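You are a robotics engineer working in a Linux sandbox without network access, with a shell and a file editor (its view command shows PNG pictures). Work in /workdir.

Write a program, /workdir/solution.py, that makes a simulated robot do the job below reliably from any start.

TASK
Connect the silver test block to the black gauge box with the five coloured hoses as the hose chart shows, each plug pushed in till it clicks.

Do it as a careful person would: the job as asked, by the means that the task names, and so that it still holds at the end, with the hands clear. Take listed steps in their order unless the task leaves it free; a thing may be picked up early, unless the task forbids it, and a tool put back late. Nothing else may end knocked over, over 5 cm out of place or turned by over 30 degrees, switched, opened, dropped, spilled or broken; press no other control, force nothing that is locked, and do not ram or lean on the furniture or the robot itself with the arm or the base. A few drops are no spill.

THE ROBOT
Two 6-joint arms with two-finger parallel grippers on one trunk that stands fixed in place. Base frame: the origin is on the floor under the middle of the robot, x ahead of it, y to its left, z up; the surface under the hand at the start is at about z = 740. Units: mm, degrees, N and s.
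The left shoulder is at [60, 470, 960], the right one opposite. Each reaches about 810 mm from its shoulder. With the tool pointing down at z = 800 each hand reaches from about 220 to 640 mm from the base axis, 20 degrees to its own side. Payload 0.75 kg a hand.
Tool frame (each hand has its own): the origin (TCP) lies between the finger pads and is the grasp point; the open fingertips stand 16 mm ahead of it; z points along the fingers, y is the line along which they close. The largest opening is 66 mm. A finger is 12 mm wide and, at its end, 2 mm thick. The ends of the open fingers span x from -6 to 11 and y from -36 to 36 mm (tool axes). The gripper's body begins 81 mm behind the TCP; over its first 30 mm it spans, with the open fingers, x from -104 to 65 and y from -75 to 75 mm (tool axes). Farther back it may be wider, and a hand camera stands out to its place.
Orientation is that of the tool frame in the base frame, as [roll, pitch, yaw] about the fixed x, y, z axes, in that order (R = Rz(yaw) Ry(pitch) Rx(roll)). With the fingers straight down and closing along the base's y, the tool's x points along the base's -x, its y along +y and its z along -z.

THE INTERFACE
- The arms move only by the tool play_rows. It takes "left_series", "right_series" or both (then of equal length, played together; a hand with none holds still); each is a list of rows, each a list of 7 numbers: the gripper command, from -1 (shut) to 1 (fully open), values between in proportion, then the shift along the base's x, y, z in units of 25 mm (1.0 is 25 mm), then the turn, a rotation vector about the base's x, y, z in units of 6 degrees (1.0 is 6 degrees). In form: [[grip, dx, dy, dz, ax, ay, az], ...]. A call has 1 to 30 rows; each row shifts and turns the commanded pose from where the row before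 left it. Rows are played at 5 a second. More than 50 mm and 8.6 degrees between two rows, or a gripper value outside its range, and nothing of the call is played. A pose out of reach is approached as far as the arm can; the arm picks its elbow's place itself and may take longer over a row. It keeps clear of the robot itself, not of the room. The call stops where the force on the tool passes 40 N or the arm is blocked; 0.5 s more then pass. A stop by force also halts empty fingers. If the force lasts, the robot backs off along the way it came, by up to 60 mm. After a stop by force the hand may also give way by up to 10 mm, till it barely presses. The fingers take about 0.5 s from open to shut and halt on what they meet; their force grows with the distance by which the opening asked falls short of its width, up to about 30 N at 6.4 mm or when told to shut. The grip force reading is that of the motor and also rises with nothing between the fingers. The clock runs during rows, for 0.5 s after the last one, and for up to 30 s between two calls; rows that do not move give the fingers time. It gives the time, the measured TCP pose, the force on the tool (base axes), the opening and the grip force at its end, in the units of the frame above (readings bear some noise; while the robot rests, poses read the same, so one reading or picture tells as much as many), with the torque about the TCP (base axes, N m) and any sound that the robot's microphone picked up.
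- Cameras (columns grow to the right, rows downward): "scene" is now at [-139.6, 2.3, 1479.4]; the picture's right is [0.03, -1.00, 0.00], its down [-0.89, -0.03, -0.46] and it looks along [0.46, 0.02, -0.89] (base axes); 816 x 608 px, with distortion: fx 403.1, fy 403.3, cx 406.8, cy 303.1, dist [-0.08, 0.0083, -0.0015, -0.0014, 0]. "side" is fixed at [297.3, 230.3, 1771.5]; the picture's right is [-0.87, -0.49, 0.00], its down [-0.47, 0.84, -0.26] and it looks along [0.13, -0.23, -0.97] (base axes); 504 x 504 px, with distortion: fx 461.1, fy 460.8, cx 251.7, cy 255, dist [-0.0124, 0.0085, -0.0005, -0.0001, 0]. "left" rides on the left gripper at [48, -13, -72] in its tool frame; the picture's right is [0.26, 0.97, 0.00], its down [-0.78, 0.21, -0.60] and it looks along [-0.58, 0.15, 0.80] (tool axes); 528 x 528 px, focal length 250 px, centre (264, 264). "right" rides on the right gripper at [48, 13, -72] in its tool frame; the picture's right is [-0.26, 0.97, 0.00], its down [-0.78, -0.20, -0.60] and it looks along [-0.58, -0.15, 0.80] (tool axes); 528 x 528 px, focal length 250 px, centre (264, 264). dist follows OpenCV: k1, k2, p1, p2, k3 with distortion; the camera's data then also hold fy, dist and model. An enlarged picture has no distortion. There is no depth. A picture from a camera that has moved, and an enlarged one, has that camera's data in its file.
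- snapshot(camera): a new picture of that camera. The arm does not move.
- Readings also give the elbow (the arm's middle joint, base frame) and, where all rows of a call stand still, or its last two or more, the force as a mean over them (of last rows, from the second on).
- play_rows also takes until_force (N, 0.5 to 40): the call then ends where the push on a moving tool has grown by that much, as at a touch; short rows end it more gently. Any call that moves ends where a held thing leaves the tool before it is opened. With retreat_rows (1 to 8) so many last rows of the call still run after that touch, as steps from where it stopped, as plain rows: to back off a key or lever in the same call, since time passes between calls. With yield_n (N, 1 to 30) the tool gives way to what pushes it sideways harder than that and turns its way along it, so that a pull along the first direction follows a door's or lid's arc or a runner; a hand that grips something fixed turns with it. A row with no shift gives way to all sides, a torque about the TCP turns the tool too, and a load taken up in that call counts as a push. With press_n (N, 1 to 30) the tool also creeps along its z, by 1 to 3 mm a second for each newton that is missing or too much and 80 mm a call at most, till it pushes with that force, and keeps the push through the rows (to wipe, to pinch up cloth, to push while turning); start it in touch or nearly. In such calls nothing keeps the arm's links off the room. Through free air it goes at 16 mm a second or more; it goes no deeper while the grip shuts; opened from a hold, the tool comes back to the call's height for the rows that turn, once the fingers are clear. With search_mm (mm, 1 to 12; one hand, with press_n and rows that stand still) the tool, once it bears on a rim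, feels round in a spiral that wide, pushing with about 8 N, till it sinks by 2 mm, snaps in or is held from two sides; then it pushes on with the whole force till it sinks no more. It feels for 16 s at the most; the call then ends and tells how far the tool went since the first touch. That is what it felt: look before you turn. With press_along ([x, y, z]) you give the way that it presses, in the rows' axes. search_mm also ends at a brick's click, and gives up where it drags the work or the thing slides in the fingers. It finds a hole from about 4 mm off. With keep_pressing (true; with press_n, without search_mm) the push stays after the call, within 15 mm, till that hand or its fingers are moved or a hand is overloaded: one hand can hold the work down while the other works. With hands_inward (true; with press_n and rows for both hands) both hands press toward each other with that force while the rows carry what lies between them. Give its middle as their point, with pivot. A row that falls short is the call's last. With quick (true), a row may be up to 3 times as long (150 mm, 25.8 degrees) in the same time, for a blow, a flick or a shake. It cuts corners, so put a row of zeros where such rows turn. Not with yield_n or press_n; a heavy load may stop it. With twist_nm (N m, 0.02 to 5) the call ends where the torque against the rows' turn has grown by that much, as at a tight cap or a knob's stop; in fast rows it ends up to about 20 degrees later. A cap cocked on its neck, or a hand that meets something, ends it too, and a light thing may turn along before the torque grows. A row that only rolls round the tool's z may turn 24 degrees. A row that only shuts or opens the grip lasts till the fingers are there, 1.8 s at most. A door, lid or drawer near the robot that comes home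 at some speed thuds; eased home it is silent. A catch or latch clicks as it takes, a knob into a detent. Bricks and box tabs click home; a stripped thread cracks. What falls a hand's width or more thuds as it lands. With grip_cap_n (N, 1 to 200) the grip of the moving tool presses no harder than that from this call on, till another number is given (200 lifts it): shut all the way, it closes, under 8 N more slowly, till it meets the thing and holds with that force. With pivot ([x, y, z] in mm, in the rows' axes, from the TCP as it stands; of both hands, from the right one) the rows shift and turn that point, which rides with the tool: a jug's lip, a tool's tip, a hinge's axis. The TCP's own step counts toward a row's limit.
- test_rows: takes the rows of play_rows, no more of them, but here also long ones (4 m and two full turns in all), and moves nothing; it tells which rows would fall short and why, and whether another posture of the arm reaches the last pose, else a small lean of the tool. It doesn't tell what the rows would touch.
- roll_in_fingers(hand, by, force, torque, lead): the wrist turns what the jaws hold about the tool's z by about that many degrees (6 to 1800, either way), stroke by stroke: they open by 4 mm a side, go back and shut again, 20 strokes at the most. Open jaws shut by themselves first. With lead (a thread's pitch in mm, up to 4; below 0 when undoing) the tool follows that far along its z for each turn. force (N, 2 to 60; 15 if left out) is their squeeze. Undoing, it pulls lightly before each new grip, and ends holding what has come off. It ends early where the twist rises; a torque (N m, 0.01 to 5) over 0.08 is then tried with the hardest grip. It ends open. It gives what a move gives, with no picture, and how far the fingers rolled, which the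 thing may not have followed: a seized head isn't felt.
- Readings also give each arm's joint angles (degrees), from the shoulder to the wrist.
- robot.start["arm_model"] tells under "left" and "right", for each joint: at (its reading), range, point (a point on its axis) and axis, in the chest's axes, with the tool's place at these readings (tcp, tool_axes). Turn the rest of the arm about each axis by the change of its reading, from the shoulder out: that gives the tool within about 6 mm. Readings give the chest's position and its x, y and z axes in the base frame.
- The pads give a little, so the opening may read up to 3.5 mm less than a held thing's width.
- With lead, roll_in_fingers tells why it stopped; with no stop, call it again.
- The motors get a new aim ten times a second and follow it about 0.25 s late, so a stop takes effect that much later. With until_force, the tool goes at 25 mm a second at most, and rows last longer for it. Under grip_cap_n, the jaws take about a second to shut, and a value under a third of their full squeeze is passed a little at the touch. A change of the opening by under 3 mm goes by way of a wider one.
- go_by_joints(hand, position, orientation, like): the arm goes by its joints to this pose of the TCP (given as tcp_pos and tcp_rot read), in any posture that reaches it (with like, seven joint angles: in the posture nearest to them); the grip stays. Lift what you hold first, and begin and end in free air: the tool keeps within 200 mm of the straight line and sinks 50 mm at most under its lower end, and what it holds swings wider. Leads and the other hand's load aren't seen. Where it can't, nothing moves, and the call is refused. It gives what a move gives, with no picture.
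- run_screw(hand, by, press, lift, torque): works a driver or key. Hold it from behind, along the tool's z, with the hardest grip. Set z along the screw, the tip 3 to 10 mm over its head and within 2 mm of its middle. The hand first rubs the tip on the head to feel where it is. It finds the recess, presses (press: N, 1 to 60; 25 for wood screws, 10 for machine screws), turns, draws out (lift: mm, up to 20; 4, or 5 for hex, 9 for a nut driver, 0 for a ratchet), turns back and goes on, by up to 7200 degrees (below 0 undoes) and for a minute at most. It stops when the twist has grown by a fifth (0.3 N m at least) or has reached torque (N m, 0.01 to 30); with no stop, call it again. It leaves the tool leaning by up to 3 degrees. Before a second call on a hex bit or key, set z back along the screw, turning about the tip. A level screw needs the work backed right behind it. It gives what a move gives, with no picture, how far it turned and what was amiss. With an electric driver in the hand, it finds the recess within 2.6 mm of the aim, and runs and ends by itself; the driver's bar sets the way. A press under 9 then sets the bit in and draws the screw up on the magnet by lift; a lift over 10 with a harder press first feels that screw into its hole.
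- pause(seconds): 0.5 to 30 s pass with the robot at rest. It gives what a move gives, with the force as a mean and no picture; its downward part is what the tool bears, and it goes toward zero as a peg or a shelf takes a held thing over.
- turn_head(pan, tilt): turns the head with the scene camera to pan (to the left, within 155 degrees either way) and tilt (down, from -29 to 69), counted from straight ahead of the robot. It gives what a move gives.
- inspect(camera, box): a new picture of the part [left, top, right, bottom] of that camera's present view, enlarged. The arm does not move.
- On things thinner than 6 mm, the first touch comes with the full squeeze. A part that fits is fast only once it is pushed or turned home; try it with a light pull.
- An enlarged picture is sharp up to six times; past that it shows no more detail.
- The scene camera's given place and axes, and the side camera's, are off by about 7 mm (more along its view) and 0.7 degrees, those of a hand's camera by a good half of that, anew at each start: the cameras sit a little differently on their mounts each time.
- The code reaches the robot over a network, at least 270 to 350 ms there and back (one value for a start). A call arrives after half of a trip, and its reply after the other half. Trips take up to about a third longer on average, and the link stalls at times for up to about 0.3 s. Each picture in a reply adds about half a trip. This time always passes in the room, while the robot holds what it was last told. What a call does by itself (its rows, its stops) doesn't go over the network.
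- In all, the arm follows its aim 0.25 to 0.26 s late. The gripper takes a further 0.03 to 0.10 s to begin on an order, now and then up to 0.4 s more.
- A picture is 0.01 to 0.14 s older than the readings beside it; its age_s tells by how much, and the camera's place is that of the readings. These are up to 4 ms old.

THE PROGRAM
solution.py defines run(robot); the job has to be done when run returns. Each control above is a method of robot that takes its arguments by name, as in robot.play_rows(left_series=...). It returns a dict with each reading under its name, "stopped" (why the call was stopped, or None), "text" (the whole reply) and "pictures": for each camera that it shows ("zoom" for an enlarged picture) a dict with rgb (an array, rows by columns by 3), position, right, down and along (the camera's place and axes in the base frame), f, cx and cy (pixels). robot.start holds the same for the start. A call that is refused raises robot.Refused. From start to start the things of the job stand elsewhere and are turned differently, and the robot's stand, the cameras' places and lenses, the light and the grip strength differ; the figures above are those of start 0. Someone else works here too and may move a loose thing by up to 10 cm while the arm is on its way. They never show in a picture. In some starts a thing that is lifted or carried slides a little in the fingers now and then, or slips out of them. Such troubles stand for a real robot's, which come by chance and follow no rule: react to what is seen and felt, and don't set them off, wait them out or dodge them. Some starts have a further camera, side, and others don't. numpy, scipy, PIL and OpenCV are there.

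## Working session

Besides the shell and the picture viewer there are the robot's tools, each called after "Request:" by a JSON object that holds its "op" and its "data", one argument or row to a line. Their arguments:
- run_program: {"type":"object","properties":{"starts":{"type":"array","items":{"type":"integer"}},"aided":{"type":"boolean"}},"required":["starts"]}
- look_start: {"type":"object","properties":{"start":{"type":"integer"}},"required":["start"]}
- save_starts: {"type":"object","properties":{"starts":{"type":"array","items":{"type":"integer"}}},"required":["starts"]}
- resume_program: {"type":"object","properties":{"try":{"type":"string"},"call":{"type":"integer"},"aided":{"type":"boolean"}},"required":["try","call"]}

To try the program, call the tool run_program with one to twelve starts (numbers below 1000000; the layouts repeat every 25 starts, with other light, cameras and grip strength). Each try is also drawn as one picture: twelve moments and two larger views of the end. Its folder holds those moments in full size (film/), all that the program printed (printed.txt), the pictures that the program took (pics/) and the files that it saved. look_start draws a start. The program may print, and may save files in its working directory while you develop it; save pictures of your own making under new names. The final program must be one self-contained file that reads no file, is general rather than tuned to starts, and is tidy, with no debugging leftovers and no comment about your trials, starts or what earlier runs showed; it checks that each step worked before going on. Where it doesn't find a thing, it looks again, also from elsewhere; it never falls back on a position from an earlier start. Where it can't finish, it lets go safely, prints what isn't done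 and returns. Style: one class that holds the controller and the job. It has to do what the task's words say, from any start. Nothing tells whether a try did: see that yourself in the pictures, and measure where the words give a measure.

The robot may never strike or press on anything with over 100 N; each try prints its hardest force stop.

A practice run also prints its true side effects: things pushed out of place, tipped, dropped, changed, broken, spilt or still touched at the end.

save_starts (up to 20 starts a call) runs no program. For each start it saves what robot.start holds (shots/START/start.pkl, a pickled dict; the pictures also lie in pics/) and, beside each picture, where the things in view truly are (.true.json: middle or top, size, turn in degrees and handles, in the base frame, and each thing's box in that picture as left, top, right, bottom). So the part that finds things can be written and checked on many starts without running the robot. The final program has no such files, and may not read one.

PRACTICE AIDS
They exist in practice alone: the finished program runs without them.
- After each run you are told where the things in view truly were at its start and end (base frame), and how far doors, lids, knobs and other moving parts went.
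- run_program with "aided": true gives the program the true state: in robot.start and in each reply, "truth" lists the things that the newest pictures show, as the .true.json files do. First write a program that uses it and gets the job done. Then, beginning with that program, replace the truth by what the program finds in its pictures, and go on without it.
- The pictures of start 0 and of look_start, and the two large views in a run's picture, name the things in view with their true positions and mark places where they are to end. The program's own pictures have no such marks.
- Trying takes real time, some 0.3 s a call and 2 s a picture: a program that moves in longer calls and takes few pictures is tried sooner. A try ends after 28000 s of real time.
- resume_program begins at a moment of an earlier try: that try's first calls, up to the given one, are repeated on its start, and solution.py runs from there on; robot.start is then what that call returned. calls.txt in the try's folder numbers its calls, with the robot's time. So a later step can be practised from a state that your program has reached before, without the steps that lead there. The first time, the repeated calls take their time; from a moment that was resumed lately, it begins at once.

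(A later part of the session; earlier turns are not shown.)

```bash
cd /workdir && ls runs | tail -15; cat tmp/w.sh; cat tmp/sv.py; bash tmp/w.sh 040_start41 0 600 'move|glide|slide|press|socket|  at |held|lying|lined|grasp|mount' 200
```

```text
039_start3
039_start4
039_start6
040_start10
040_start18
040_start40
040_start41
040_start43
040_start45
040_start46
040_start47
040_start55
040_start57
040_start59
040_start61
#!/bin/bash
# w.sh run_start t0 t1 [exclude-regex]
awk -v a=$2 -v b=$3 '$1=="->"{if(p)printf " %s", $2; next} {p=($1>=a && $1<=b)} p{printf "\n%s",$0}' runs/$1/dbg.txt | grep -v "${4:- move \| glide \|  at }" | sed 's/np.float32//g; s/array//g; s/  */ /g' | cut -c1-${5:-170}
# sv.py cols width run:t ... : survey top views (x up, y left) at the surveys nearest those times
exec(open('tmp/k.py').read())
import json
def surveys(run):
    am,log=pickle.load(open(f'runs/{run}/log.pkl','rb'))
    Z=sorted(glob.glob(f'runs/{run}/pics/*_zoom.png'),key=lambda p:int(p.split('/')[-1].split('_')[0]))
    out=[];k=0;t=0
    for n,kw,r in log:
        t=r.get('t',t)
        if n=='inspect':
            if kw['camera']=='scene':
                p=dict(r['pics']['zoom'],file=Z[k])
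                if out and out[-1][0]==t: out[-1][1].append(p)
                else: out.append((t,[p]))
            k+=1
    return out
def load(p): return dict(p,rgb=cv2.imread(p['file'])[:,:,::-1])
if __name__=='__main__':
    ims=[]
    for a in sys.argv[3:]:
        run,ts=a.split(':'); S=surveys(run)
        for t in ts.split(','):
            tt,P=min(S,key=lambda s:abs(s[0]-float(t))); V=[make_view(load(p),0) for p in P]
            for v in V: v.tones=v.rgb
            im=top_view(V,LYING_Z)[::-1,::-1,::-1]; im=np.clip(255*(im/255)**0.8,0,255).astype('uint8')
            w=int(sys.argv[2]); im=cv2.resize(im,(w,w*MAP_SIZE[0]//MAP_SIZE[1]),interpolation=cv2.INTER_AREA); cv2.putText(im,f'{run} {tt}',(3,14),0,0.5,(255,0,255)); ims.append(im)
    grid(ims,int(sys.argv[1]))

 3.2 move left [350 250 900] err [-3.7 3.4 -1.9] [-0.28 1.13 -0.56]
 3.2 move right [ 350 -250 900] err [-0.8 -0.8 5.7] [0.77 0.77 0.41]
 3.2 mount left [-1.29 -3.2 -3.48] 0.72 [-0.14 -0.28 4.83] o001
 3.2 mount right [ 6.74 1.87 -5.67] 0.55 [-0.13 -0.28 4.71] o002
 9.1 move left [300 470 980] err [ 2.8 -2.7 3.3] [ 1.2 0.49 -0.19]
 9.1 move right [ 300 -470 980] err [-0.4 0.7 -1.2] [-0.71 0.85 0.1 ]
 10.5 box left [496.75 215.5 ] 10.50 1.16 1.73
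 10.5 box right [444. -75.] -6.90 0.98 1.21
 19.5 move left [457.42 208.21 871. ] err [-2.32 2.49 -6.8 ] [0.15 0.23 0.07]
 19.5 move right [404.29 -70.19 871. ] err [-0.79 -3.81 -9.1 ] [-0.82 0.19 0.46]
 19.5 row 0.86 [-22.5 10.5 6. -0.9 1.5]
 19.5 offset left [20.93 13.32 2.64]
 19.5 row 0.90 [-16.5 14. -0.5 1.5 0. ]
 19.5 offset right [16.85 10.83 6.44]
 19.5 hose blue 573 [] [('left', ([372., 330.]), 90.0, (1.36), []), ('right', ([ 350., -211.]), -90.0, (1.35), [])]
 19.5 hose green 550 [] [('left', ([267., 249.]), 105.0, (1.38), []), ('right', ([ 242., -282.]), -90.0, (1.37), [])]
 19.5 hose red 546 ['green', 'white'] [('left', ([309., 309.]), 90.0, (1.37), []), ('right', ([ 307., -230.]), -90.0, (1.35), [])]
 19.5 hose yellow 567 [] [('left', ([402., 271.]), 90.0, (1.39), []), ('right', ([ 403., -270.]), -90.0, (1.15), [])]
 19.5 hose white 585 ['green'] [('right', ([ 273., -204.]), -110.0, (1.28), []), ('left', ([225., 320.]), 95.0, (1.25), [])]
 19.5 order ('yellow', 'green', 'white', 'red', 'blue') [np.float64(-0.4), np.float64(-0.2), np.float64(-0.2), np.float64(2.2), np.float64(-0.0), np.float64(0.1), np.float64(0.3), np.float64(0.1), np.
 19.5 ==== connect yellow
 19.5 grasp left [ 0. 0.37 -0.93] 28.00
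 19.5 grasp right [ 0.22 -0.37 -0.9 ] 28.00
 28.4 move left [422.93 269.32 823.5 ] err [-1.53 1.18 2.2 ] [ 1.7 -0. -0.2]
 28.4 move right [ 419.85 -244.17 823.5 ] err [-1.15 1.27 4. ] [-1.8 -0.46 -0.11]
 28.4 spot left [(([-5.93, 5.68]), 90.0, (1.4), (1.0))]
 28.4 lying left [419.38 284.82 753.03] [ 2.38 -5.18 1.89] yaw 89.31 rel [16.34 2.21 72.2 ] 21.96 q 0.68 o003
 28.4 lying left [419.54 283.45 754.19] [ 2.54 -6.55 3.06] yaw -90.74 rel [17.13 2.06 70.58] -19.42 q 0.54 o004
 28.4 spot right [(([ 1.15, -3.83]), -85.0, (1.37), (0.96))]
 28.4 lying right [ 420.98 -259.41 753.7 ] [-0.02 3.59 -1.25] yaw -87.75 rel [15.12 3.56 73.82] 22.99 q 0.70 o005
 28.4 lying right [ 421.13 -257.72 755.72] [0.13 5.28 0.78] yaw 91.93 rel [15.84 3.71 71.29] -24.49 q 0.60 o006
 28.4 grasp left [ 0. 0.4 -0.91] 28.00
 28.4 grasp right [ 0.32 -0.38 -0.87] 22.00
 34.8 move left [419.24 272.4 783.62] err [0.16 1.7 0.08] [0.17 0.18 0.07]
 34.8 move right [ 410.5 -247.92 785.82] err [-1. -1.18 -0.52] [-0.28 -0.17 0.44]
 34.8 lying left [418.1 283.81 751.49] [-1.28 -1.02 -1.54] yaw 89.02 rel [ 4.59 1.21 33.43] 21.65 q 0.77 o007
 34.8 lying right [ 417.77 -255.19 752.49] [-3.22 4.21 -1.2 ] yaw -87.18 rel [ 7.29 -1.72 33.88] 22.86 q 0.72 o008
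 34.8 grasp left [ 0.01 0.41 -0.91] 28.00
 34.8 grasp right [ 0.24 -0.37 -0.9 ] 22.00
 39.3 move left [418.04 280.17 761.92] err [-0.54 -0.77 0.58] [ 0.07 -0.09 0.04]
 39.3 move right [ 415.06 -252.07 764.75] err [-0.46 0.37 1.25] [ 0.3 0.15 -0.42]
 39.3 lying left [417.76 282.74 751.09] [-0.35 -1.07 -0.4 ] yaw 88.90 rel [ 1.79 -0.19 11.7 ] 22.28 q 0.75 o009
 39.3 lying right [ 417.57 -256.32 752.37] [-0.19 -1.13 -0.12] yaw -87.20 rel [ 0.93 0.47 15.16] 21.65 q 0.79 o010
 46.6 move left [417.29 264.91 806.2 ] err [ 1.31 -0.11 -2.1 ] [-0.1 0.18 0.08]
 46.6 move right [ 388.41 -237.76 811.39] err [1.39 0.36 0.51] [-0.32 -0.26 0.11]
 46.6 held left [1.25 0.37 9.58] pitch 21.76 yaw 0.91 q 0.79 gap 13.80 o011
 46.6 held right [ 0.64 -1.37 15.19] pitch 21.48 yaw -0.36 q 0.70 gap 13.80 o012
 57.6 move left [441.51 163.51 825. ] err [-0.41 -0.01 -1.3 ] [-0.29 1.93 0. ]
 57.6 move right [ 359.49 -157.65 825. ] err [ 0.61 0.15 -1.1 ] [ 0.24 1.79 -0.12]
 60.1 move left [463.14 167.51 788. ] err [-1.34 0.99 -0.5 ] [-0.09 0.03 0.1 ]
 60.1 held left [1.25 0.36 9.62] pitch 19.16 yaw 0.39 q 0.80 gap 13.80 o013
 60.1 socket left q 0.67 shown 0.88 sd [0.92 0.08 0.36] [0.58 1.24 0.94] rel [62.17 -1.93 -2.79] o014
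 60.1 at [526.01 177.59 776.39] [-0.78 -2.06 -2.24] skew [ 1.51 1.13 -1. ]
 62.8 move left [478.5 168.47 785.89] err [ 0.2 -0.57 -0.39] [0.02 0.08 0.11]
 62.8 held left [1.29 0.35 9.59] pitch 19.21 yaw 0.35 q 0.79 gap 13.80 o015
 62.8 socket left q 0.64 shown 1.00 sd [0.38 0.04 0.18] [0.43 0.61 0.63] rel [47.14 1.48 0. ] o016
 62.8 at [526.26 178.54 776.7 ] [0.26 0.95 0.3 ] skew [ 1.56 0.35 -1.38]
 65.3 move left [486.65 170.9 786.18] err [ 0.65 -0.1 -0.68] [-0.06 -0.07 -0.19]
 66.7 glide left [3.37 0.32 0.66] err [-0.1 -0.21 0.24] [-1 1 -1 1 1 -1]
 66.7 held left [1.26 0.36 9.63] pitch 19.18 yaw 0.34 q 0.77 gap 13.80 o017
 66.7 socket left q 0.54 shown 0.75 sd [0.29 0.04 0.16] [0.38 0.51 0.47] rel [34.67 0.48 -0.7 ] o018
 66.7 at [526.25 178.99 776.22] [-0.01 0.45 -0.48] skew [ 1.61 0.37 -1.55]
 68.6 glide left [ 3.28 0.45 -0.69] err [-0.08 1.05 -0.51] [-1 1 -1 1 1 -1]
 69.8 glide left [ 2.58 -1.1 0.5 ] err [0.12 0.29 0.2 ] [-1 1 -1 1 1 -1]
 71.1 glide left [ 1.88 -0.26 -0.2 ] err [-0.01 -0.59 0. ] [-1 1 -1 1 1 -1]
 72.3 glide left [ 1.51 0.59 -0. ] err [ 0.51 -0.15 0.3 ] [-1 1 -1 1 0 -1]
 72.3 lined [57.3 -0.07 0.06] q [ 39.8 41.18 83.94 -22.37 45.14 63.19]
 73.5 slide F 0.0 [0.78 0.15 0.2 ] lead [-0.22 1.2 -0.56 0.28 0.22 -0.33] [-9.9, 7.5, 3.0] 
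 74.8 slide F 0.6 [1.76 0.07 0.36] lead [-0.36 1.19 -0.58 0.03 0.1 -0.23] [-11.4, 7.9, 2.0] 
 76.0 slide F 1.4 [ 2.65 -0.1 0.26] lead [-0.56 1.12 -0.64 -0.1 0.06 -0.27] [-13.0, 7.0, 2.9] 
 77.3 slide F 2.3 [4.69 0.12 0.41] lead [-0.63 0.94 -0.37 -0.43 -0.25 -0.16] [-13.4, 7.2, 2.3] 
 78.6 slide F 2.3 [ 5.44 -0.08 0.27] lead [-0.74 0.99 -0.47 -0.5 -0.32 -0.32] [-16.8, 8.1, 3.2] 
 79.8 slide F 3.3 [5.97 0.02 0.17] lead [-0.99 0.93 -0.58 -0.61 -0.41 -0.32] [-17.2, 8.0, 5.1] 
 81.1 slide F 4.5 [ 6.36 -0.09 0.17] lead [-1.25 0.91 -0.79 -0.86 -0.33 -0.31] [-16.0, 5.0, 3.8] 
 82.4 slide F 5.8 [ 7.19 -0.01 0.17] lead [-1.52 0.76 -0.75 -1.04 -0.54 -0.32] [-22.3, 7.7, 3.3] 
 83.6 slide F 6.7 [9.49 0.03 0.26] lead [-1.64 0.64 -0.76 -0.98 -0.44 -0.03] [-14.7, 1.8, 2.0] 
 83.6 HEARD snap call 54
 84.8 press [11.3 -0.15 -0.04] lead [-1.95 0.32 -0.6 -1.4 -0.58 0.26] [-21.5, 4.6, -0.1] snap
 86.1 RESULT yellow left lean [22. 0.] stuck 5.97 seated True click True [11.33 0.1 0.01]
 90.1 move left [485.86 170.06 834.74] err [ 0.44 0.14 -2.04] [0.42 0.37 0.37]
 92.3 move right [ 381.32 -160.32 796.82] err [-1.82 -1.98 -0.22] [-0.39 0.34 -0.26]
 92.3 held right [ 0.7 -1.31 15.03] pitch 21.43 yaw -0.27 q 0.74 gap 13.80 o019
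 92.3 socket right q 0.62 shown 0.91 sd [1. 0.14 0.47] [0.65 1.18 0.92] rel [62.86 0.29 -0.99] o020
 92.3 at [ 446.5 -173.59 780.81] [-1.14 -0.22 -1.63] skew [1.19 0.65 2.46]
 95.1 move right [ 396.04 -163.86 795.04] err [ 1.66 0.76 -0.74] [0.23 0.05 0.01]
 95.1 held right [ 0.71 -1.31 15. ] pitch 21.48 yaw -0.25 q 0.73 gap 13.80 o021
 95.1 socket right q 0.69 shown 1.00 sd [0.36 0.06 0.19] [0.43 0.54 0.54] rel [44.18 -2.8 0.3 ] o022
 95.1 at [ 445.97 -173.1 780.38] [-0.53 0.49 -0.44] skew [1.01 0.97 2.44]
 97.2 move right [ 403.2 -166.65 794.6 ] err [0.7 1.55 0.2 ] [ 0.11 -0.16 0.38]
 98.6 glide right [ 3.45 -1.84 -0.27] err [-1. -0.08 -0.23] [-1 1 -1 1 -1 -1]
 98.6 held right [ 0.7 -1.31 15.03] pitch 21.47 yaw -0.23 q 0.73 gap 13.80 o023
 98.6 socket right q 0.55 shown 0.71 sd [0.45 0.08 0.25] [0.4 0.53 0.45] rel [35.5 0.32 -0.52] o024
 98.6 at [ 446.29 -172.92 780.27] [ 0.32 0.18 -0.11] skew [1.04 0.95 2.37]
100.6 glide right [ 4.1 0.34 -0.49] err [-0.36 -0.91 -0.1 ] [-1 1 -1 1 1 -1]
102.0 glide right [2.88 0.87 0.13] err [0. 0.29 0.17] [-1 1 -1 1 1 -1]
103.3 glide right [ 2. -0.29 -0.17] err [-0.24 -0.91 -0.83] [-1 1 -1 1 0 -1]
104.5 glide right [1.74 0.95 0.83] err [-0.29 -0.47 -0.03] [-1 1 -1 1 1 -1]
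104.5 lined [57.3 0.3 0.16] q [ 47.55 29.95 104.87 -31.53 34.57 75.9 ]
105.8 slide F 0.0 [ 0.65 0.21 -0.23] lead [-0.21 1.06 -0.31 0.16 0.21 -0.2 ] [-7.0, -7.0, 2.2] 
107.0 slide F 0.1 [ 1.4 0.35 -0.18] lead [-0.34 1.12 -0.36 0.01 0.1 -0.3 ] [-8.8, -8.3, 4.9] 
108.2 slide F 1.0 [ 2.72 0.07 -0.03] lead [-0.46 1.03 -0.28 -0.36 -0.12 -0.01] [-10.5, -5.8, 2.3] 
109.5 slide F 1.6 [ 3.1 0.12 -0.03] lead [-0.73 1.01 -0.35 -0.34 -0.32 -0.34] [-11.5, -7.8, 2.1] 
110.7 slide F 2.9 [ 5.2 0.08 -0.17] lead [-0.8 0.77 -0.11 -0.82 -0.51 0.22] [-13.5, -7.4, 1.6] 
112.0 slide F 2.9 [ 5.88 0.01 -0.12] lead [-0.91 0.86 -0.23 -0.93 -0.59 0.1 ] [-14.8, -8.2, 3.3] 
113.3 slide F 4.0 [ 6.7 0.08 -0.37] lead [-1.05 0.7 -0.03 -1.67 -0.93 0.68] [-16.9, -8.9, 4.1] 
114.5 slide F 4.9 [ 7.21 -0.02 -0.43] lead [-1.34 0.65 -0.17 -1.56 -0.95 -0.01] [-16.6, -5.9, 4.0] 
115.8 press [ 9.16 -0.02 -0.12] lead [-1.55 0.46 -0.09 -1.98 -1.08 0.76] [-17.0, -4.3, 0.3] 
115.8 HEARD snap call 78
117.0 press [11.48 -0.11 0.03] lead [-1.78 0.31 -0.28 -1.86 -0.75 0.74] [-18.8, -4.5, 0.4] snap
118.3 RESULT yellow right lean [22. 0.] stuck 2.72 seated True click True [11.3 0.03 0.13]
122.2 move right [ 400.97 -167.06 843.3 ] err [1.43 2.36 1.5 ] [-0.01 -0.1 -0.1 ]
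126.0 move left [300 470 980] err [ 2.9 -4.8 13.6] [ 0.15 -1.7 0.29]
126.0 move right [ 300 -470 980] err [0.7 3.6 7.6] [ 0.21 -0.78 -0.3 ]
126.0 box left [496.75 215.5 ] 10.50 1.22 1.80
126.0 box right [443.75 -75. ] -7.05 1.02 1.27
126.0 hose blue 573 ['yellow'] [('left', ([372., 330.]), 90.0, (1.36), []), ('right', ([ 350., -210.]), -90.0, (1.28), [])]
126.0 hose green 574 [] [('left', ([267., 249.]), 105.0, (1.38), []), ('right', ([ 242., -282.]), -90.0, (1.37), [])]
126.0 hose red 544 ['yellow', 'white'] [('left', ([309., 309.]), 90.0, (1.37), []), ('right', ([ 307., -230.]), -90.0, (1.34), [])]
126.0 hose white 587 ['green', 'yellow'] [('right', ([ 273., -205.]), -110.0, (1.28), []), ('left', ([225., 320.]), 95.0, (1.24), [])]
126.0 order ('green', 'white', 'red', 'blue') [np.float64(-0.0), np.float64(0.1), np.float64(0.3), np.float64(0.1), np.float64(0.3), np.float64(0.2)]
126.0 ==== connect green
126.0 grasp left [-0.1 0.36 -0.93] 28.00
126.0 grasp right [ 0. -0.37 -0.93] 28.00
135.5 move left [291.03 245.77 823.5 ] err [-1.73 4.23 -5. ] [ 1.26 0.71 -0.45]
135.5 move right [ 260. -256.39 823.5 ] err [-0.4 -3.61 -1.5 ] [-1.7 0.27 0.08]
135.5 spot left [(([-6.14, 8.74]), 100.0, (1.27), (1.0)), (([ 5.86, -51.26]), -85.0, (0.66), (0.59))]
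135.5 lying left [282.98 265.86 749.13] [ 1.98 -3.14 0.23] yaw 103.96 rel [12.24 1.93 70.24] 21.31 q 0.66 o025
135.5 lying left [282.98 265.82 749.1 ] [ 1.98 -3.18 0.21] yaw -75.95 rel [12.29 1.94 70.26] -21.18 q 0.51 o026
135.5 spot right [(([-0.71, -4.61]), -90.0, (1.26), (0.83)), (([ 7.29, 36.39]), 90.0, (0.63), (0.47))]
135.5 lying right [ 257.59 -274.03 751.01] [ 0.59 1.97 -2.3 ] yaw -97.56 rel [15.65 0.32 69.75] 23.67 q 0.73 o027
135.5 lying right [ 257.61 -274.09 750.92] [ 0.61 1.91 -2.4 ] yaw 82.43 rel [15.64 0.33 69.86] -23.72 q 0.58 o028
135.5 grasp left [-0.1 0.4 -0.91] 28.00
135.5 grasp right [-0.05 -0.37 -0.93] 28.00
141.8 move left [286.03 253.58 779.62] err [-0.43 0.52 0.18] [ 0.12 -0.35 0.38]
141.8 move right [ 259.09 -262.73 782. ] err [-0.09 -0.17 -1. ] [ 0.11 -0.2 -0.27]
141.8 lying left [281.52 263.92 749.01] [-1.46 -1.94 -0.12] yaw 103.73 rel [ 3.42 1.68 32.15] 22.76 q 0.67 o029
141.8 lying right [ 256.27 -274.04 750.14] [-1.32 -0.01 -0.88] yaw -97.49 rel [ 0.88 0.35 32.06] 22.01 q 0.77 o030
141.8 grasp left [-0.1 0.39 -0.92] 28.00
141.8 grasp right [-0.05 -0.37 -0.93] 28.00
146.7 move left [282.35 260.51 759.48] err [-0.05 -0.31 0.82] [ 0.08 -0.07 -0.17]
146.7 move right [ 256.69 -270.89 760.71] err [ 0.71 -0.71 -0.11] [ 0.12 0.08 -0.04]
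146.7 lying left [280.9 263. 748.59] [-0.62 -0.92 -0.41] yaw 103.65 rel [ 1.95 0.9 11.81] 22.26 q 0.66 o031
146.7 lying right [ 255.36 -273.94 750.17] [-0.92 0.09 0.03] yaw -97.46 rel [ 2.25 0.02 10.56] 21.99 q 0.79 o032
154.1 move left [285.94 245.53 804.87] err [ 1.06 -0.93 -0.77] [-0.33 0.11 0.28]
154.1 move right [ 258.45 -257.03 805.25] err [0.35 1.63 0.25] [ 0.09 -0.1 0.34]
154.1 held left [ 1.73 0.32 11.38] pitch 21.41 yaw -0.97 q 0.70 gap 16.00 o033
154.1 held right [ 1.23 -1.25 10.47] pitch 21.39 yaw -0.67 q 0.70 gap 16.00 o034
165.6 move left [422.36 259.71 825. ] err [-2.06 0.19 -3.2 ] [ 0.44 2.27 -0.29]
165.6 move right [373.59 -48.83 825. ] err [-0.39 -2.27 -8.7 ] [-1.01 1.62 -0.11]
168.1 move left [444.02 263.56 787.61] err [-1.12 0.84 -0.71] [-0.18 0.22 0.28]
168.1 held left [ 1.74 0.34 11.36] pitch 21.38 yaw -0.21 q 0.72 gap 15.70 o035
168.1 socket left q 0.62 shown 0.93 sd [0.9 0.11 0.36] [0.64 1.22 0.95] rel [62.1 -1.33 2.53] o036
168.1 at [506.35 275.13 776.14] [-1.43 -0.79 -0.25] skew [ 1.57 1.23 -1.51]
170.7 move left [458.35 265.7 787.35] err [ 0.75 -0.8 -0.35] [-0.2 -0.08 -0.28]
170.7 held left [ 1.72 0.35 11.4 ] pitch 21.37 yaw -0.18 q 0.68 gap 15.70 o037
170.7 socket left q 0.62 shown 0.97 sd [0.38 0.04 0.18] [0.45 0.67 0.65] rel [46.54 1.44 -0.75] o038
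170.7 at [506.88 275.8 776.64] [0.52 0.67 0.5 ] skew [ 1.24 0.45 -1.88]
173.1 move left [466.71 267.82 787.87] err [-0.31 -0.22 -0.27] [ 0.04 -0.25 0.28]
174.5 glide left [4.3 0.03 0.15] err [-0.2 0.13 -0.65] [-1 1 -1 1 1 -1]
174.5 held left [ 1.75 0.34 11.36] pitch 21.39 yaw -0.15 q 0.69 gap 15.70 o039
174.5 socket left q 0.62 shown 0.77 sd [0.27 0.03 0.13] [0.35 0.49 0.45] rel [34.97 0.24 0.18] o040
< truncated lines 208-345 >
...80.54] [ 0.96 0.48 -0.41] skew [1.18 1.39 2.43]
328.4 move right [ 404. -109.04 791.64] err [-0.5 0.94 -0.14] [ 0.14 -0.03 -0.37]
328.4 held right [ 2.77 -1.22 10.89] pitch 21.82 yaw -0.51 q 0.71 gap 15.70 o070
328.4 socket right q 0.72 shown 1.00 sd [0.36 0.06 0.18] [0.42 0.56 0.57] rel [47.07 -2.07 1.14] o071
328.4 at [ 451.49 -118.58 780.83] [ 0.34 -0.05 0.29] skew [1.31 1.26 2.59]
330.9 move right [ 412.07 -112.31 791.95] err [-0.57 0.61 -0.55] [ 0.06 -0.18 0.27]
332.3 glide right [ 4.6 -0.68 0.48] err [-0.2 -0.69 0.52] [-1 1 -1 1 1 -1]
332.3 held right [ 2.79 -1.21 10.86] pitch 21.87 yaw -0.45 q 0.70 gap 15.70 o072
332.3 socket right q 0.54 shown 0.78 sd [0.37 0.07 0.21] [0.38 0.53 0.43] rel [34.47 0.18 -1.38] o073
332.3 at [ 451.68 -118.48 780.54] [ 0.19 0.11 -0.29] skew [1.26 1.32 2.54]
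334.3 glide right [ 3.07 0.96 -1.06] err [0.49 0. 0.15] [-1 1 -1 1 1 -1]
335.5 glide right [ 2.01 -0.04 -0.14] err [ 0.08 0.2 -0.36] [-1 1 -1 1 0 -1]
336.8 glide right [ 1.92 -0.2 0.36] err [-0.07 -0.08 -0.16] [-1 1 -1 1 1 -1]
338.0 glide right [1.57 0.08 0.16] err [ 0.15 -0.17 -0.16] [-1 1 -1 1 1 -1]
338.0 lined [57.3 0.5 -0.05] q [ 51.59 37.16 91.64 -29.31 41.79 75.16]
339.3 slide F 0.0 [ 1.11 0.23 -0.36] lead [-0.22 1.01 -0.21 0.19 0.03 -0.31] [-7.8, -9.7, 3.3] 
340.6 slide F 0.0 [ 1.71 0.3 -0.26] lead [-0.37 1.12 -0.4 0.24 0.04 -0.52] [-9.3, -9.3, 3.6] 
341.8 slide F 1.2 [ 2.9 0.21 -0.25] lead [-0.51 1.02 -0.3 -0.31 -0.13 0.09] [-11.9, -9.9, 3.2] 
343.2 slide F 1.8 [ 4.43 0.17 -0.35] lead [-0.59 1.03 -0.44 -0.45 0.07 0.24] [-8.8, -5.7, 3.0] 
344.5 slide F 2.2 [ 5.39 0.23 -0.5 ] lead [-0.69 1.05 -0.53 -0.68 0.14 0.07] [-12.1, -9.4, 2.7] 
345.7 slide F 3.0 [ 6.49 -0.08 -0.35] lead [-0.84 1.01 -0.51 -1. -0.02 -0.12] [-13.2, -9.8, 3.4] 
347.0 slide F 3.7 [ 6.79 -0.08 -0.35] lead [-1.13 0.99 -0.6 -1.05 -0.16 -0.29] [-16.5, -11.0, 4.5] 
348.2 press [ 7.89 0.11 -0.44] lead [-1.53 0.79 -0.56 -1.43 -0.27 -0.01] [-15.6, -4.0, 4.7] 
348.2 HEARD snap call 231
349.5 press [11.61 0.03 -0.37] lead [-1.72 0.56 -0.59 -1.31 0.12 -0.12] [-12.4, 1.2, 0.8] snap
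350.8 RESULT white right lean [22. 0.] stuck 6.49 seated True click True [11.66 0.18 -0.43]
354.6 move right [ 409.36 -112.83 839.35] err [ 0.94 1.33 -0.85] [ 0.09 -0.01 0.14]
356.9 move left [468.91 115.07 790.82] err [-0.21 0.13 -0.12] [-0.01 0.29 0.01]
356.9 held left [ 2.12 0.35 15.03] pitch 21.73 yaw 0.10 q 0.72 gap 13.80 o074
356.9 socket left q 0.68 shown 1.00 sd [0.58 0.06 0.24] [0.55 0.91 0.94] rel [66.53 2. 1.97] o075
356.9 at [537.24 129.45 777.56] [3.55 1.81 1.42] skew [ 1.55 0.39 -1.04]
359.9 move left [488.19 119.76 792.3 ] err [-0.79 -0.56 -0.8 ] [-0.22 -0.06 -0.06]
359.9 held left [ 2.15 0.34 15. ] pitch 21.77 yaw 0.09 q 0.71 gap 13.80 o076
359.9 socket left q 0.63 shown 1.00 sd [0.4 0.05 0.19] [0.45 0.63 0.63] rel [47.05 0.93 0.45] o077
359.9 at [537.11 129.6 777.23] [-0.13 0.15 -0.33] skew [ 1.66 0.1 -0.79]
362.4 move left [495.95 121.41 791.95] err [ 0.05 0.19 -0.25] [ 0.02 -0.16 0.18]
363.8 glide left [ 3.88 -0.27 0.17] err [0.33 0.5 0.23] [-1 1 -1 1 1 -1]
363.8 held left [ 2.17 0.34 14.98] pitch 21.78 yaw 0.07 q 0.72 gap 13.80 o078
363.8 socket left q 0.52 shown 0.63 sd [0.43 0.07 0.23] [0.41 0.55 0.46] rel [33.99 -0.23 -0.1 ] o079
363.8 at [536.87 129.57 777.13] [-0.24 -0.03 -0.1 ] skew [ 1.58 0.18 -0.7 ]
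365.8 glide left [ 2.59 -0.22 -0.09] err [ 0.49 -0.09 0.51] [-1 1 -1 1 1 -1]
367.1 glide left [ 2.01 0.11 -0.5 ] err [-0.64 -0.37 -0.9 ] [-1 1 -1 1 1 -1]
368.4 glide left [2.64 0.37 0.9 ] err [0.28 0.01 0. ] [-1 1 -1 1 1 -1]
369.6 glide left [ 1.22 -0.01 -0. ] err [-0.31 0.55 0. ] [-1 1 -1 1 1 -1]
369.6 lined [57.3 0.02 0.08] q [ 44.37 47.59 70.58 -24.32 53.38 67.39]
371.0 slide F 0.0 [0.29 0.4 0.21] lead [-0.22 1.13 -0.35 0.21 0.09 -0.24] [-11.3, 8.9, 1.6] 
372.4 slide F 0.3 [1.86 0.4 0.11] lead [-0.26 1.03 -0.15 -0.09 -0.17 0.09] [-12.5, 9.7, 3.7] 
373.6 slide F 0.7 [2.65 0.55 0.01] lead [-0.34 1.07 -0.23 -0.38 -0.26 0.22] [-14.0, 10.1, 3.4] 
374.8 slide F 1.6 [4.89 0.31 0.07] lead [-0.52 0.61 0.55 -0.69 -0.98 0.31] [-13.6, 8.7, 2.4] 
376.0 slide F 1.6 [5.25 0.24 0.02] lead [-0.62 0.79 0.21 -0.79 -0.86 0.14] [-16.2, 11.9, 3.1] 
377.2 slide F 2.9 [5.62 0.52 0.12] lead [-0.95 0.75 0.08 -0.98 -0.99 0.35] [-12.9, 6.8, 3.7] 
378.5 slide F 4.3 [ 6.39 0.23 -0.08] lead [-1.24 0.65 0.03 -1.29 -0.94 0.4 ] [-20.0, 10.2, 2.8] 
379.8 slide F 5.2 [ 7.13 0.44 -0.03] lead [-1.45 0.62 -0.04 -1.58 -1.06 0.67] [-23.9, 11.4, 2.3] 
381.0 slide F 6.2 [7.33 0.41 0.02] lead [-1.79 0.63 -0.27 -1.64 -1.03 0.19] [-22.0, 9.0, 2.6] 
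381.0 HEARD snap call 255
382.3 press [10.93 0.32 0.12] lead [-2.04 0.24 0.1 -1.96 -1.07 0.43] [-19.1, 5.8, -0.3] snap
383.6 RESULT white left lean [22. 0.] stuck 4.89 seated True click True [10.81 0.63 0.17]
387.6 move left [494.06 118.39 841.45] err [ 0.64 -0.49 -2.65] [ 0.52 0.29 -0.08]
391.4 move left [300 470 980] err [ 2.6 -4.7 16.1] [-0.27 -1.27 0.79]
391.4 move right [ 300 -470 980] err [ 1.5 4.9 11.9] [ 0.2 -1.2 -0.79]
391.4 box left [497. 215.5] 10.50 1.20 1.79
391.4 box right [443.5 -75. ] -7.05 1.01 1.25
391.4 hose blue 574 ['green', 'yellow', 'white'] [('left', ([372., 330.]), 90.0, (1.36), []), ('right', ([ 350., -211.]), -90.0, (1.28), [])]
391.4 hose red 554 ['green', 'yellow', 'white'] [('left', ([306., 307.]), 90.0, (1.38), []), ('right', ([ 303., -229.]), -95.0, (1.36), [])]
391.4 order ('red', 'blue') [np.float64(1.7)]
391.4 ==== connect red
391.4 grasp left [ 0. 0.37 -0.93] 28.00
391.4 grasp right [-0.03 -0.37 -0.93] 28.00
401.1 move left [328.27 304.28 823.5 ] err [-2.37 4.32 -4.2 ] [ 1.2 0.27 -0.18]
401.1 move right [ 318.46 -203.01 823.5 ] err [-0.86 -4.09 -6.4 ] [-1.46 0.58 0.51]
401.1 spot left [(([-8.27, 5.72]), 90.0, (1.3), (1.0))]
401.1 lying left [320.75 321.36 752. ] [ 0.75 -3.64 1.94] yaw 86.78 rel [15.19 5. 66.26] 21.46 q 0.68 o080
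401.1 lying left [320.74 320.8 752.41] [ 0.74 -4.2 2.35] yaw -93.14 rel [15.55 5. 65.66] -20.09 q 0.50 o081
401.1 spot right [(([ 1.85, -6.04]), -90.0, (1.33), (0.83))]
401.1 lying right [ 319.29 -219.51 752.91] [ 0.29 4.49 -0.13] yaw -94.09 rel [14.75 5.06 63.41] 23.44 q 0.72 o082
401.1 lying right [ 319.38 -218.72 753.83] [0.38 5.28 0.79] yaw 85.61 rel [15.11 5.08 62.25] -24.17 q 0.57 o083
401.1 grasp left [ 0.02 0.4 -0.91] 28.00
401.1 grasp right [-0.03 -0.38 -0.93] 28.00
408.1 move left [320.05 308.94 782.58] err [-0.05 0.66 -0.18] [ 0.06 0.36 -0.02]
408.1 move right [ 320.11 -208.03 783.85] err [-0.91 -0.77 0.15] [-0.04 0.19 -0.18]
408.1 lying left [320.05 320.04 751.24] [-0.69 -1.32 -0.76] yaw 86.55 rel [ 3.49 0.33 32.35] 22.00 q 0.70 o084
408.1 lying right [ 317.86 -219.53 751.98] [-1.44 -0.03 -0.93] yaw -93.91 rel [ 2.43 1.27 33.58] 21.99 q 0.77 o085
408.1 grasp left [ 0.02 0.41 -0.91] 28.00
408.1 grasp right [-0.03 -0.38 -0.93] 28.00
412.9 move left [319.84 316.49 761.69] err [0.36 0.11 0.81] [-0.18 0.19 -0.17]
412.9 move right [ 318.08 -216.3 762.54] err [ 0.12 -0.7 0.16] [ 0.04 -0.19 -0.31]
412.9 lying left [319.23 319.05 750.65] [-0.83 -0.99 -0.59] yaw 86.43 rel [ 2.78 1.04 11.89] 21.96 q 0.73 o086
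412.9 lying right [ 316.73 -219.31 751.87] [-1.13 0.23 -0.11] yaw -93.86 rel [ 2.57 0.4 11.32] 22.10 q 0.79 o087
420.4 move left [319.04 302.13 807.29] err [ 1.46 -1.73 0.91] [ 0.18 -0.38 0.24]
420.4 move right [ 318.02 -202.95 807.76] err [ 0.78 1.25 -1.06] [-0.29 0.11 0.26]
420.4 held left [ 3.26 0.33 11.68] pitch 22.26 yaw -0.06 q 0.71 gap 13.80 o088
420.4 held right [ 2.75 -1.25 11.37] pitch 22.28 yaw -0.67 q 0.73 gap 13.80 o089
425.6 STOPPED stopped in row 9 (left hand): the held thing left the tool; the commanded pose is now the measured one
429.5 move left [291.88 276.59 970.88] err [-2.88 0.71 -9.18] [ 0.73 0.41 -0.29]
435.5 move right [379.12 3.59 825. ] err [ -5.02 -5.39 -19.3 ] [-1.51 1.01 0. ]
437.6 move right [401. 1.23 792.8 ] err [-0.6 -0.53 -0.9 ] [ 0.09 0.1 -0.07]
437.6 held right [ 2.84 -1.22 11.24] pitch 22.23 yaw -0.66 q 0.74 gap 13.80 o090
437.6 socket right q 0.72 shown 1.00 sd [0.51 0.04 0.24] [0.53 0.83 0.86] rel [60.01 -3.82 0.25] o091
437.6 at [461.87 -9.93 781.21] [-2.52 -0.56 0.67] skew [1.38 0.55 2.24]
440.2 move right [414.33 -2.75 793.11] err [0.07 0.75 0.39] [ 0.16 -0.17 0.03]
440.2 held right [ 2.88 -1.2 11.17] pitch 22.29 yaw -0.58 q 0.74 gap 13.80 o092
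440.2 socket right q 0.70 shown 0.97 sd [0.35 0.03 0.19] [0.44 0.57 0.59] rel [46.21 -3.08 -0.99] o093
440.2 at [461.63 -10. 780.71] [-0.24 -0.07 -0.5 ] skew [1.27 0.69 2.27]
442.8 move right [421.83 -6.04 792.15] err [-0.43 0.44 -0.45] [-0.12 0.25 0.02]
444.2 glide right [ 4.53 -0.36 0.56] err [-0.3 -0.42 -0.56] [-1 1 -1 1 1 -1]
444.2 held right [ 2.89 -1.2 11.16] pitch 22.34 yaw -0.48 q 0.73 gap 13.80 o094
444.2 socket right q 0.59 shown 0.70 sd [0.4 0.04 0.23] [0.39 0.5 0.44] rel [34.65 1.08 0.24] o095
444.2 at [461.78 -9.58 780.69] [ 0.14 0.42 -0.02] skew [1.22 0.89 2.27]
446.2 glide right [3.25 1.06 0.34] err [0.76 0.15 0.44] [-1 1 -1 1 1 -1]
447.5 glide right [ 1.73 -0.16 -0.46] err [-0.03 0.27 -0.24] [-1 1 -1 1 0 -1]
448.7 glide right [ 2.05 -0.27 0.28] err [-0.03 -0.59 -0.28] [-1 1 -1 1 1 -1]
449.9 glide right [1.51 0.59 0.24] err [-0.17 0.79 -0.24] [-1 1 -1 1 1 -1]
449.9 lined [57.3 0.34 -0.46] q [ 55.92 47.76 71.23 -22.28 42.12 75.94]
451.2 slide F 0.0 [ 0.65 -0.24 -0.18] lead [-0.11 1.29 -0.67 0.13 0.27 -0.33] [-8.6, -11.7, 2.3] 
452.4 slide F 0.1 [ 1.79 -0.09 -0.37] lead [-0.19 1.27 -0.61 -0.09 0.16 -0.52] [-9.1, -12.7, 2.7] 
453.8 slide F 0.8 [ 2.31 -0.18 -0.37] lead [-0.44 1.3 -0.77 -0.21 0.15 -0.4 ] [-8.6, -8.6, 2.6] 
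455.0 slide F 2.0 [ 3.31 -0.17 -0.27] lead [-0.74 1.29 -0.91 -0.41 0.31 -0.56] [-7.4, -5.9, 1.8] 
456.2 slide F 2.8 [ 3.64 -0.18 -0.23] lead [-1.07 1.33 -1.11 -0.37 0.34 -0.6 ] [-11.1, -6.9, 2.8] 
457.5 slide F 4.1 [ 6.06 -0.02 -0.38] lead [-1.33 1.01 -0.71 -0.56 0.09 -0.45] [-13.4, -10.5, 0.8] 
458.7 slide F 4.2 [ 6.65 -0.06 -0.39] lead [-1.53 1. -0.68 -0.38 -0.23 -0.84] [-15.7, -13.0, 2.8] 
460.0 slide F 5.3 [ 7.65 -0.28 -0.28] lead [-1.74 0.95 -0.6 -0.99 -0.41 -0.27] [-19.7, -13.7, 4.0] 
461.3 press [ 8.35 -0.31 -0.28] lead [-2.31 0.84 -0.71 -1.25 -0.38 -0.69] [-13.3, -3.0, 1.7] 
461.3 HEARD snap call 306
462.5 press [12.17 -0.32 -0.24] lead [-2.55 0.61 -0.62 -1.64 -0.12 0.43] [-19.4, -5.7, -0.3] snap
463.7 RESULT red right lean [22. 10.] stuck 3.31 seated True click True [12.1 0.01 -0.18]
467.6 move right [418.3 -15.67 838.8 ] err [ 0.5 -0.43 -1.2 ] [-0.09 0.01 -0.04]
471.8 move left [300 470 980] err [ 1. -0.8 -0.4] [-0.92 1.48 0.39]
471.8 move right [ 300 -470 980] err [ 2.1 5.2 17. ] [ 0.56 -1.28 -0.79]
471.8 box left [496.75 215.5 ] 10.50 1.20 1.79
471.8 box right [443.5 -75. ] -7.05 1.01 1.22
471.8 hose blue 572 ['green', 'red', 'yellow', 'white'] [('left', ([372., 327.]), 90.0, (1.37), []), ('right', ([ 350., -209.]), -90.0, (1.27), [])]
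471.8 hose red 512 [] [('left', ([316., 259.]), 65.0, (1.37), [])]
471.8 order ('red', 'blue') [np.float64(1.7)]
471.8 ==== connect red
471.8 grasp left [ 0.16 0.34 -0.93] 28.00
481.1 move left [331.93 257.68 823.5 ] err [-2.53 4.02 -2.7 ] [ 1.46 -0.18 -0.41]
481.1 spot left [(([-3.27, 0.72]), 60.0, (1.33), (1.0))]
481.1 lying left [332.03 270.16 750.95] [-2.97 -1.84 0.89] yaw 60.70 rel [19.69 0.91 67.56] 20.49 q 0.69 o096
481.1 lying left [332.02 270.14 750.95] [-2.98 -1.86 0.89] yaw -119.29 rel [19.71 0.91 67.56] -20.66 q 0.53 o097
481.1 grasp left [ 0.21 0.37 -0.91] 28.00
485.9 move left [325.69 258.86 781.31] err [0.11 0.14 0.29] [ 0.08 -0.15 -0.04]
485.9 lying left [331.25 268.51 750.04] [-0.79 -1.65 -0.91] yaw 60.53 rel [ 3.27 -0.4 32.82] 22.28 q 0.76 o098
485.9 grasp left [ 0.21 0.37 -0.91] 28.00
489.5 move left [329.42 265.28 760.44] err [-0.82 -0.18 0.36] [0.26 0.06 0.06]
489.5 lying left [330.69 267.72 749.49] [-0.55 -0.79 -0.55] yaw 60.42 rel [ 1.79 -0.47 11.53] 22.45 q 0.78 o099
496.3 move left [322.38 251.38 805.31] err [ 2.32 -1.58 0.49] [-0.18 -0.11 0.12]
496.3 held left [ 1.78 0.34 11.71] pitch 23.23 yaw -0.21 q 0.74 gap 15.70 o100
502.1 move left [433.16 211.51 825. ] err [-2.46 0.19 -4.8 ] [-0.37 1.65 0.12]
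504.5 move left [454.79 215.53 789.02] err [-0.19 0.47 -0.12] [-0.03 0.09 -0.18]
504.5 held left [ 1.8 0.35 11.67] pitch 23.19 yaw 0.10 q 0.73 gap 15.70 o101
504.5 socket left q 0.60 shown 0.95 sd [0.94 0.09 0.37] [0.59 1.31 0.96] rel [61.1 -1.98 0.79] o102
504.5 at [517.5 227.32 776.89] [-1.51 -0.46 -0.67] skew [ 1. 0.39 -1.95]
507.2 move left [469.05 217.99 788.32] err [-0.25 0.51 -0.22] [-0.16 0.12 0.37]
507.2 held left [ 1.81 0.34 11.67] pitch 23.23 yaw 0.08 q 0.71 gap 15.70 o103
507.2 socket left q 0.59 shown 0.95 sd [0.37 0.04 0.17] [0.46 0.69 0.67] rel [45.78 0.08 -0.08] o104
507.2 at [516.83 227.02 776.71] [-0.67 -0.3 -0.18] skew [ 1.19 0.23 -1.84]
509.4 move left [476.24 219.18 788.15] err [ 0.36 0.32 -0.95] [ 0.27 -0.13 -0.27]
510.9 glide left [ 3.55 -0.17 0.86] err [-1.33 -0.45 0.34] [-1 1 -1 1 1 -1]
510.9 held left [ 1.82 0.34 11.65] pitch 23.23 yaw 0.07 q 0.72 gap 15.70 o105
510.9 socket left q 0.57 shown 0.72 sd [0.28 0.03 0.13] [0.36 0.52 0.47] rel [35.83 0.74 -0.61] o106
510.9 at [516.8 227.17 776.72] [-0.03 0.16 0.02] skew [ 1.16 0.29 -1.88]
512.9 glide left [ 4.43 0.92 -0.16] err [0.91 0.53 0.27] [-1 1 -1 1 1 -1]
514.2 glide left [ 1.59 -0.52 -0.26] err [-0.21 -0.25 -0.84] [-1 1 -1 1 1 -1]
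515.4 glide left [2.21 0.25 0.84] err [ 0.14 -0.17 0.06] [-1 1 -1 1 1 -1]
516.8 glide left [ 1.36 0.22 -0.06] err [ 0.17 -0.2 -0.24] [-1 1 -1 1 0 -1]
516.8 lined [57.3 -0.23 0.02] q [ 37.2 34.67 97.66 -31.31 36.4 69.32]
518.0 slide F 0.0 [ 0.33 0.04 -0.34] lead [-0.23 1.22 -0.6 0.27 0.27 -0.44] [-8.7, 6.3, 3.3] 
519.3 slide F 0.7 [ 1.74 0.07 -0.39] lead [-0.32 1.12 -0.52 -0.01 0.1 -0.15] [-9.9, 6.3, 3.4] 
520.5 slide F 1.1 [ 2.95 0.28 -0.28] lead [-0.39 1.09 -0.43 -0.41 -0.18 0.18] [-13.5, 6.8, 3.4] 
521.8 slide F 1.8 [ 4.68 0.32 -0.23] lead [-0.41 1.02 -0.38 -0.75 -0.25 0.58] [-12.3, 5.1, 3.5] 
523.1 slide F 2.0 [ 5.15 0.23 -0.37] lead [-0.55 1.09 -0.55 -0.87 -0.27 0.54] [-13.6, 5.3, 3.4] 
524.3 slide F 3.2 [ 5.46 0.23 -0.37] lead [-0.79 1.05 -0.74 -1.03 -0.24 0.59] [-14.6, 4.0, 3.0] 
525.6 slide F 4.6 [ 6.7 0.25 -0.48] lead [-1.07 0.84 -0.73 -0.86 -0.35 -0.02] [-15.7, 3.0, 2.7] 
526.8 slide F 5.2 [ 7.37 0.02 -0.58] lead [-1.27 0.82 -0.86 -0.9 -0.36 -0.15] [-21.5, 5.6, 4.6] 
526.8 HEARD snap call 346
528.1 press [ 9.78 0.18 -0.18] lead [-1.51 0.55 -0.76 -0.96 -0.49 -0.11] [-18.3, 3.7, 2.5] snap
529.4 RESULT red left lean [22. 0.] stuck 4.68 seated True click True [10.09 0.33 -0.28]
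533.4 move left [471.66 217.03 835.31] err [ 0.64 0.37 -0.41] [ 0.01 -0.1 0. ]
536.8 move left [300 470 980] err [ 2.2 -4.7 10.1] [ 0.07 -0.78 0.5 ]
536.8 move right [ 300 -470 980] err [ 0.5 -0.7 -3.4] [-0.14 0.57 0.2 ]
536.8 box left [497. 215.5] 10.50 1.19 1.77
536.8 box right [443.5 -75. ] -7.05 1.01 1.22
545.5 move left [295. 200. 930.] err [ 0.5 2.5 -4.6] [ 0.6 0.7 -0.06]
545.5 move right [ 295. -200. 930.] err [-0.4 -1.6 -3.7] [-0.1 0.4 0.01]
545.5 PEEK o107
```

```bash
cd /workdir && python3 tmp/sv.py 1 1000 040_start41:471.8,536.8 && sed -n 1,150p src/c_vis.py
```

```text
# ---------------------------------------------------------------- pictures

def log_colours(rgb):
    """Red and blue against green, and the brightness, all as logarithms."""
    logs = np.log(np.maximum(cv2.GaussianBlur(rgb, (0, 0), 1.0) - np.float32([0, 2, 11]), 8))
    return np.dstack([logs[..., 0] - logs[..., 1], logs[..., 2] - logs[..., 1], logs[..., 1]])


def mat_colour(picture):
    """The colour of the green mat, which all other colours of that camera are measured from."""
    tones = log_colours(picture["rgb"].astype(np.float32))[::2, ::2].reshape(-1, 3)
    red, blue, light = tones.T
    tones = tones[(red + blue < -0.25) & (red < -0.02) & (blue < -0.1) & (light > 3.8)]
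    mat = np.median(tones, 0)
    for _ in range(3):
        near = tones[np.linalg.norm(tones[:, :2] - mat[:2], axis=1) < 0.08]
        mat = np.r_[np.median(near[:, :2], 0), np.percentile(near[:, 2], 70)]
    return mat.astype(np.float32)


def make_view(picture, mat):
    rgb = picture["rgb"].astype(np.float32)
    axes = np.transpose([picture["right"], picture["down"], picture["along"]])
    return SimpleNamespace(
        rgb=rgb, tones=log_colours(rgb) - mat, clear=np.ones(rgb.shape[:2], np.float32),
        pos=np.array(picture["position"], float), axes=Rotation.from_matrix(axes).as_matrix(),
        f=picture["f"], centre=np.array([picture["cx"], picture["cy"]]) - 0.5)


def likeness(tones, colour):
    red, blue, light = tones[..., 0], tones[..., 1], tones[..., 2]
    if colour == "red":
        return ramp(red, 0.45, 0.8) * ramp(blue, -0.35, -0.2)
    if colour == "yellow":
        return ramp(-blue, 0.33, 0.65) * ramp(red, 0.85, 0.65) * ramp(red, -0.2, 0)
    if colour == "green":
        return ramp(-0.8 * red - 0.6 * blue, 0.06, 0.26) * ramp(red, 0, -0.08)
    if colour == "blue":
        return ramp(0.83 * blue - 0.55 * red, 0.3, 0.52)
    if colour == "brass":
        return np.clip(-blue / 0.35, -1, 2.5)
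    neutral = ramp(np.hypot(red - 0.15, blue - 0.15), 0.17, 0.1)
    return neutral * (ramp(light, 0.15, 0.45) if colour == "bright" else ramp(light, -0.45, 0.05))


def project(view, points):
    seen = (points - view.pos) @ view.axes
    return seen[..., :2] / np.maximum(seen[..., 2:], 1) * view.f + view.centre


def sample(image, pixels):
    pixels = pixels.astype(np.float32)
    return cv2.remap(image, pixels[..., 0], pixels[..., 1], cv2.INTER_LINEAR)


def disc(radius):
    return cv2.getStructuringElement(cv2.MORPH_ELLIPSE, (2 * round(radius) + 1,) * 2)


def frame_round(view, points, square=False):
    """The box of a camera's plain view that holds these points."""
    pixels = project(view, np.array(points, float))
    size = np.array(view.rgb.shape[1::-1])
    span = np.minimum(np.full(2, max(*np.ptp(pixels, axis=0), 88)) if square else np.ptp(pixels, axis=0), size)
    low = np.clip((pixels.min(0) + pixels.max(0) - span) / 2, 0, size - span)
    return [int(v) for v in np.r_[low, low.astype(int) + span.astype(int)]]


def hide(view, corners):
    """Marks what the convex body with these corners covers."""
    hull = cv2.convexHull(np.round(project(view, corners)).astype(np.int32))
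    cv2.fillConvexPoly(view.clear, hull, 0)


# ---------------------------------------------------------------- top views of the bench

def top_view(views, height, corner=MAP_CORNER, size=MAP_SIZE, axes=np.eye(3), origin=np.zeros(3)):
    """Colours on a level plane, indexed by x and y; axes and origin place the views' frame."""
    cells = lattice(np.arange(size[0]) + corner[0], np.arange(size[1]) + corner[1], [height])
    cells = ((cells - origin) @ axes).reshape(*size, 3)
    tones = np.zeros((*size, 3), np.float32)
    for view in views:
        pixels = project(view, cells)
        seen = sample(view.clear, pixels) > 0.99
        tones[seen] = sample(view.tones, pixels)[seen]
    return tones


def read_map(image, cells):
    return ndimage.map_coordinates(image, np.moveaxis(cells, -1, 0), order=1)


def box_marks(hand):
    """Height, colour, place from the middle socket and weight of what marks out a box."""
    row = np.c_[np.zeros(5), SOCKET_PITCH[hand] * np.arange(-2, 3)]
    circle = np.array([heading(angle)[:2, 0] for angle in range(0, 360, 30)])

    def rings(middles, radius):
        return (middles[:, None] + radius * circle).reshape(-1, 2)

    marks = [(SOCKET_Z, "brass", rings(row, 7), 0.3), (SOCKET_Z, "brass", rings(row, 14), -0.3)]
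    if hand == "right":
        dials = row + DIAL[:2]
        return marks + [(SOCKET_Z + DIAL[2], "bright", rings(dials, 18), 1),
                        (SOCKET_Z + DIAL[2], "bright", rings(dials, 28), -1)]
    return marks + [(BENCH + 66, "blue", lattice([55, 67], range(-72, 73, 6)), 1),
                    (BENCH + 66, "blue", lattice([49, 73], range(-72, 73, 6)), -0.6),
                    (BENCH + 66, "blue", lattice([57, 65], [-86, -80, 80, 86]), -0.5),
                    (BENCH + 66, "blue", lattice([57, 65], [-72, -67, 67, 72]), 0.5),
                    (BENCH + 66, "white", lattice([25, 35, 45], range(-120, 121, 20)), 0.3)]


def find_box(views, hand):
    """The middle socket and the axes of the box that this hand serves, or None."""
    marks = box_marks(hand)
    planes = {height: top_view(views, height) for height, *_ in marks}
    layers = [(likeness(planes[height], colour), spots, weight / len(spots))
              for height, colour, spots, weight in marks]
    coarse = [cv2.GaussianBlur(image, (0, 0), 2)[::3, ::3] for image, *_ in layers]
    best = (-np.inf,)
    for yaw in range(-45, 46, 3):
        total = 0
        for image, (_, spots, weight) in zip(coarse, layers):
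            kernel = np.zeros((121, 121), np.float32)
            np.add.at(kernel, tuple(np.round(spots @ heading(yaw)[:2, :2].T / 3 + 60).astype(int).T), weight)
            total = total + cv2.filter2D(image, -1, kernel, borderType=cv2.BORDER_CONSTANT)
        best = max(best, (total.max(), *3 * np.array(np.unravel_index(total.argmax(), total.shape)), yaw))
    pose = np.array(best[1:], float)
    for step in (1.5, 1.0, 0.5, 0.25):
        poses = pose + step * lattice(*[range(-2, 3)] * 3) * [1, 1, 0.6]
        rots = np.array([heading(yaw)[:2, :2].T for yaw in poses[:, 2]])
        total = sum(weight * read_map(image, spots @ rots + poses[:, None, :2]).sum(1)
                    for image, spots, weight in layers)
        pose = poses[total.argmax()]
    note("box", hand, pose[:2] + MAP_CORNER, pose[2], best[0], total.max())  #dbg
    if total.max() < 0.6:
        return None
    return SimpleNamespace(pos=np.r_[pose[:2] + MAP_CORNER, SOCKET_Z], axes=heading(pose[2]))


def thin_parts(image):
    return image - cv2.morphologyEx(image, cv2.MORPH_OPEN, disc(7))


def find_plugs(image, corner):
    """Thick blobs of one colour with a hose behind them, the most plug-like first."""
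    thin = thin_parts(image)
    image = (image + cv2.morphologyEx(image, cv2.MORPH_CLOSE, disc(6))) / 2
    blurred = cv2.GaussianBlur(image, (0, 0), 5) - cv2.GaussianBlur(image, (0, 0), 16)
    peaks = np.argwhere((blurred == ndimage.maximum_filter(blurred, 13)) & (blurred > 0.3))
```

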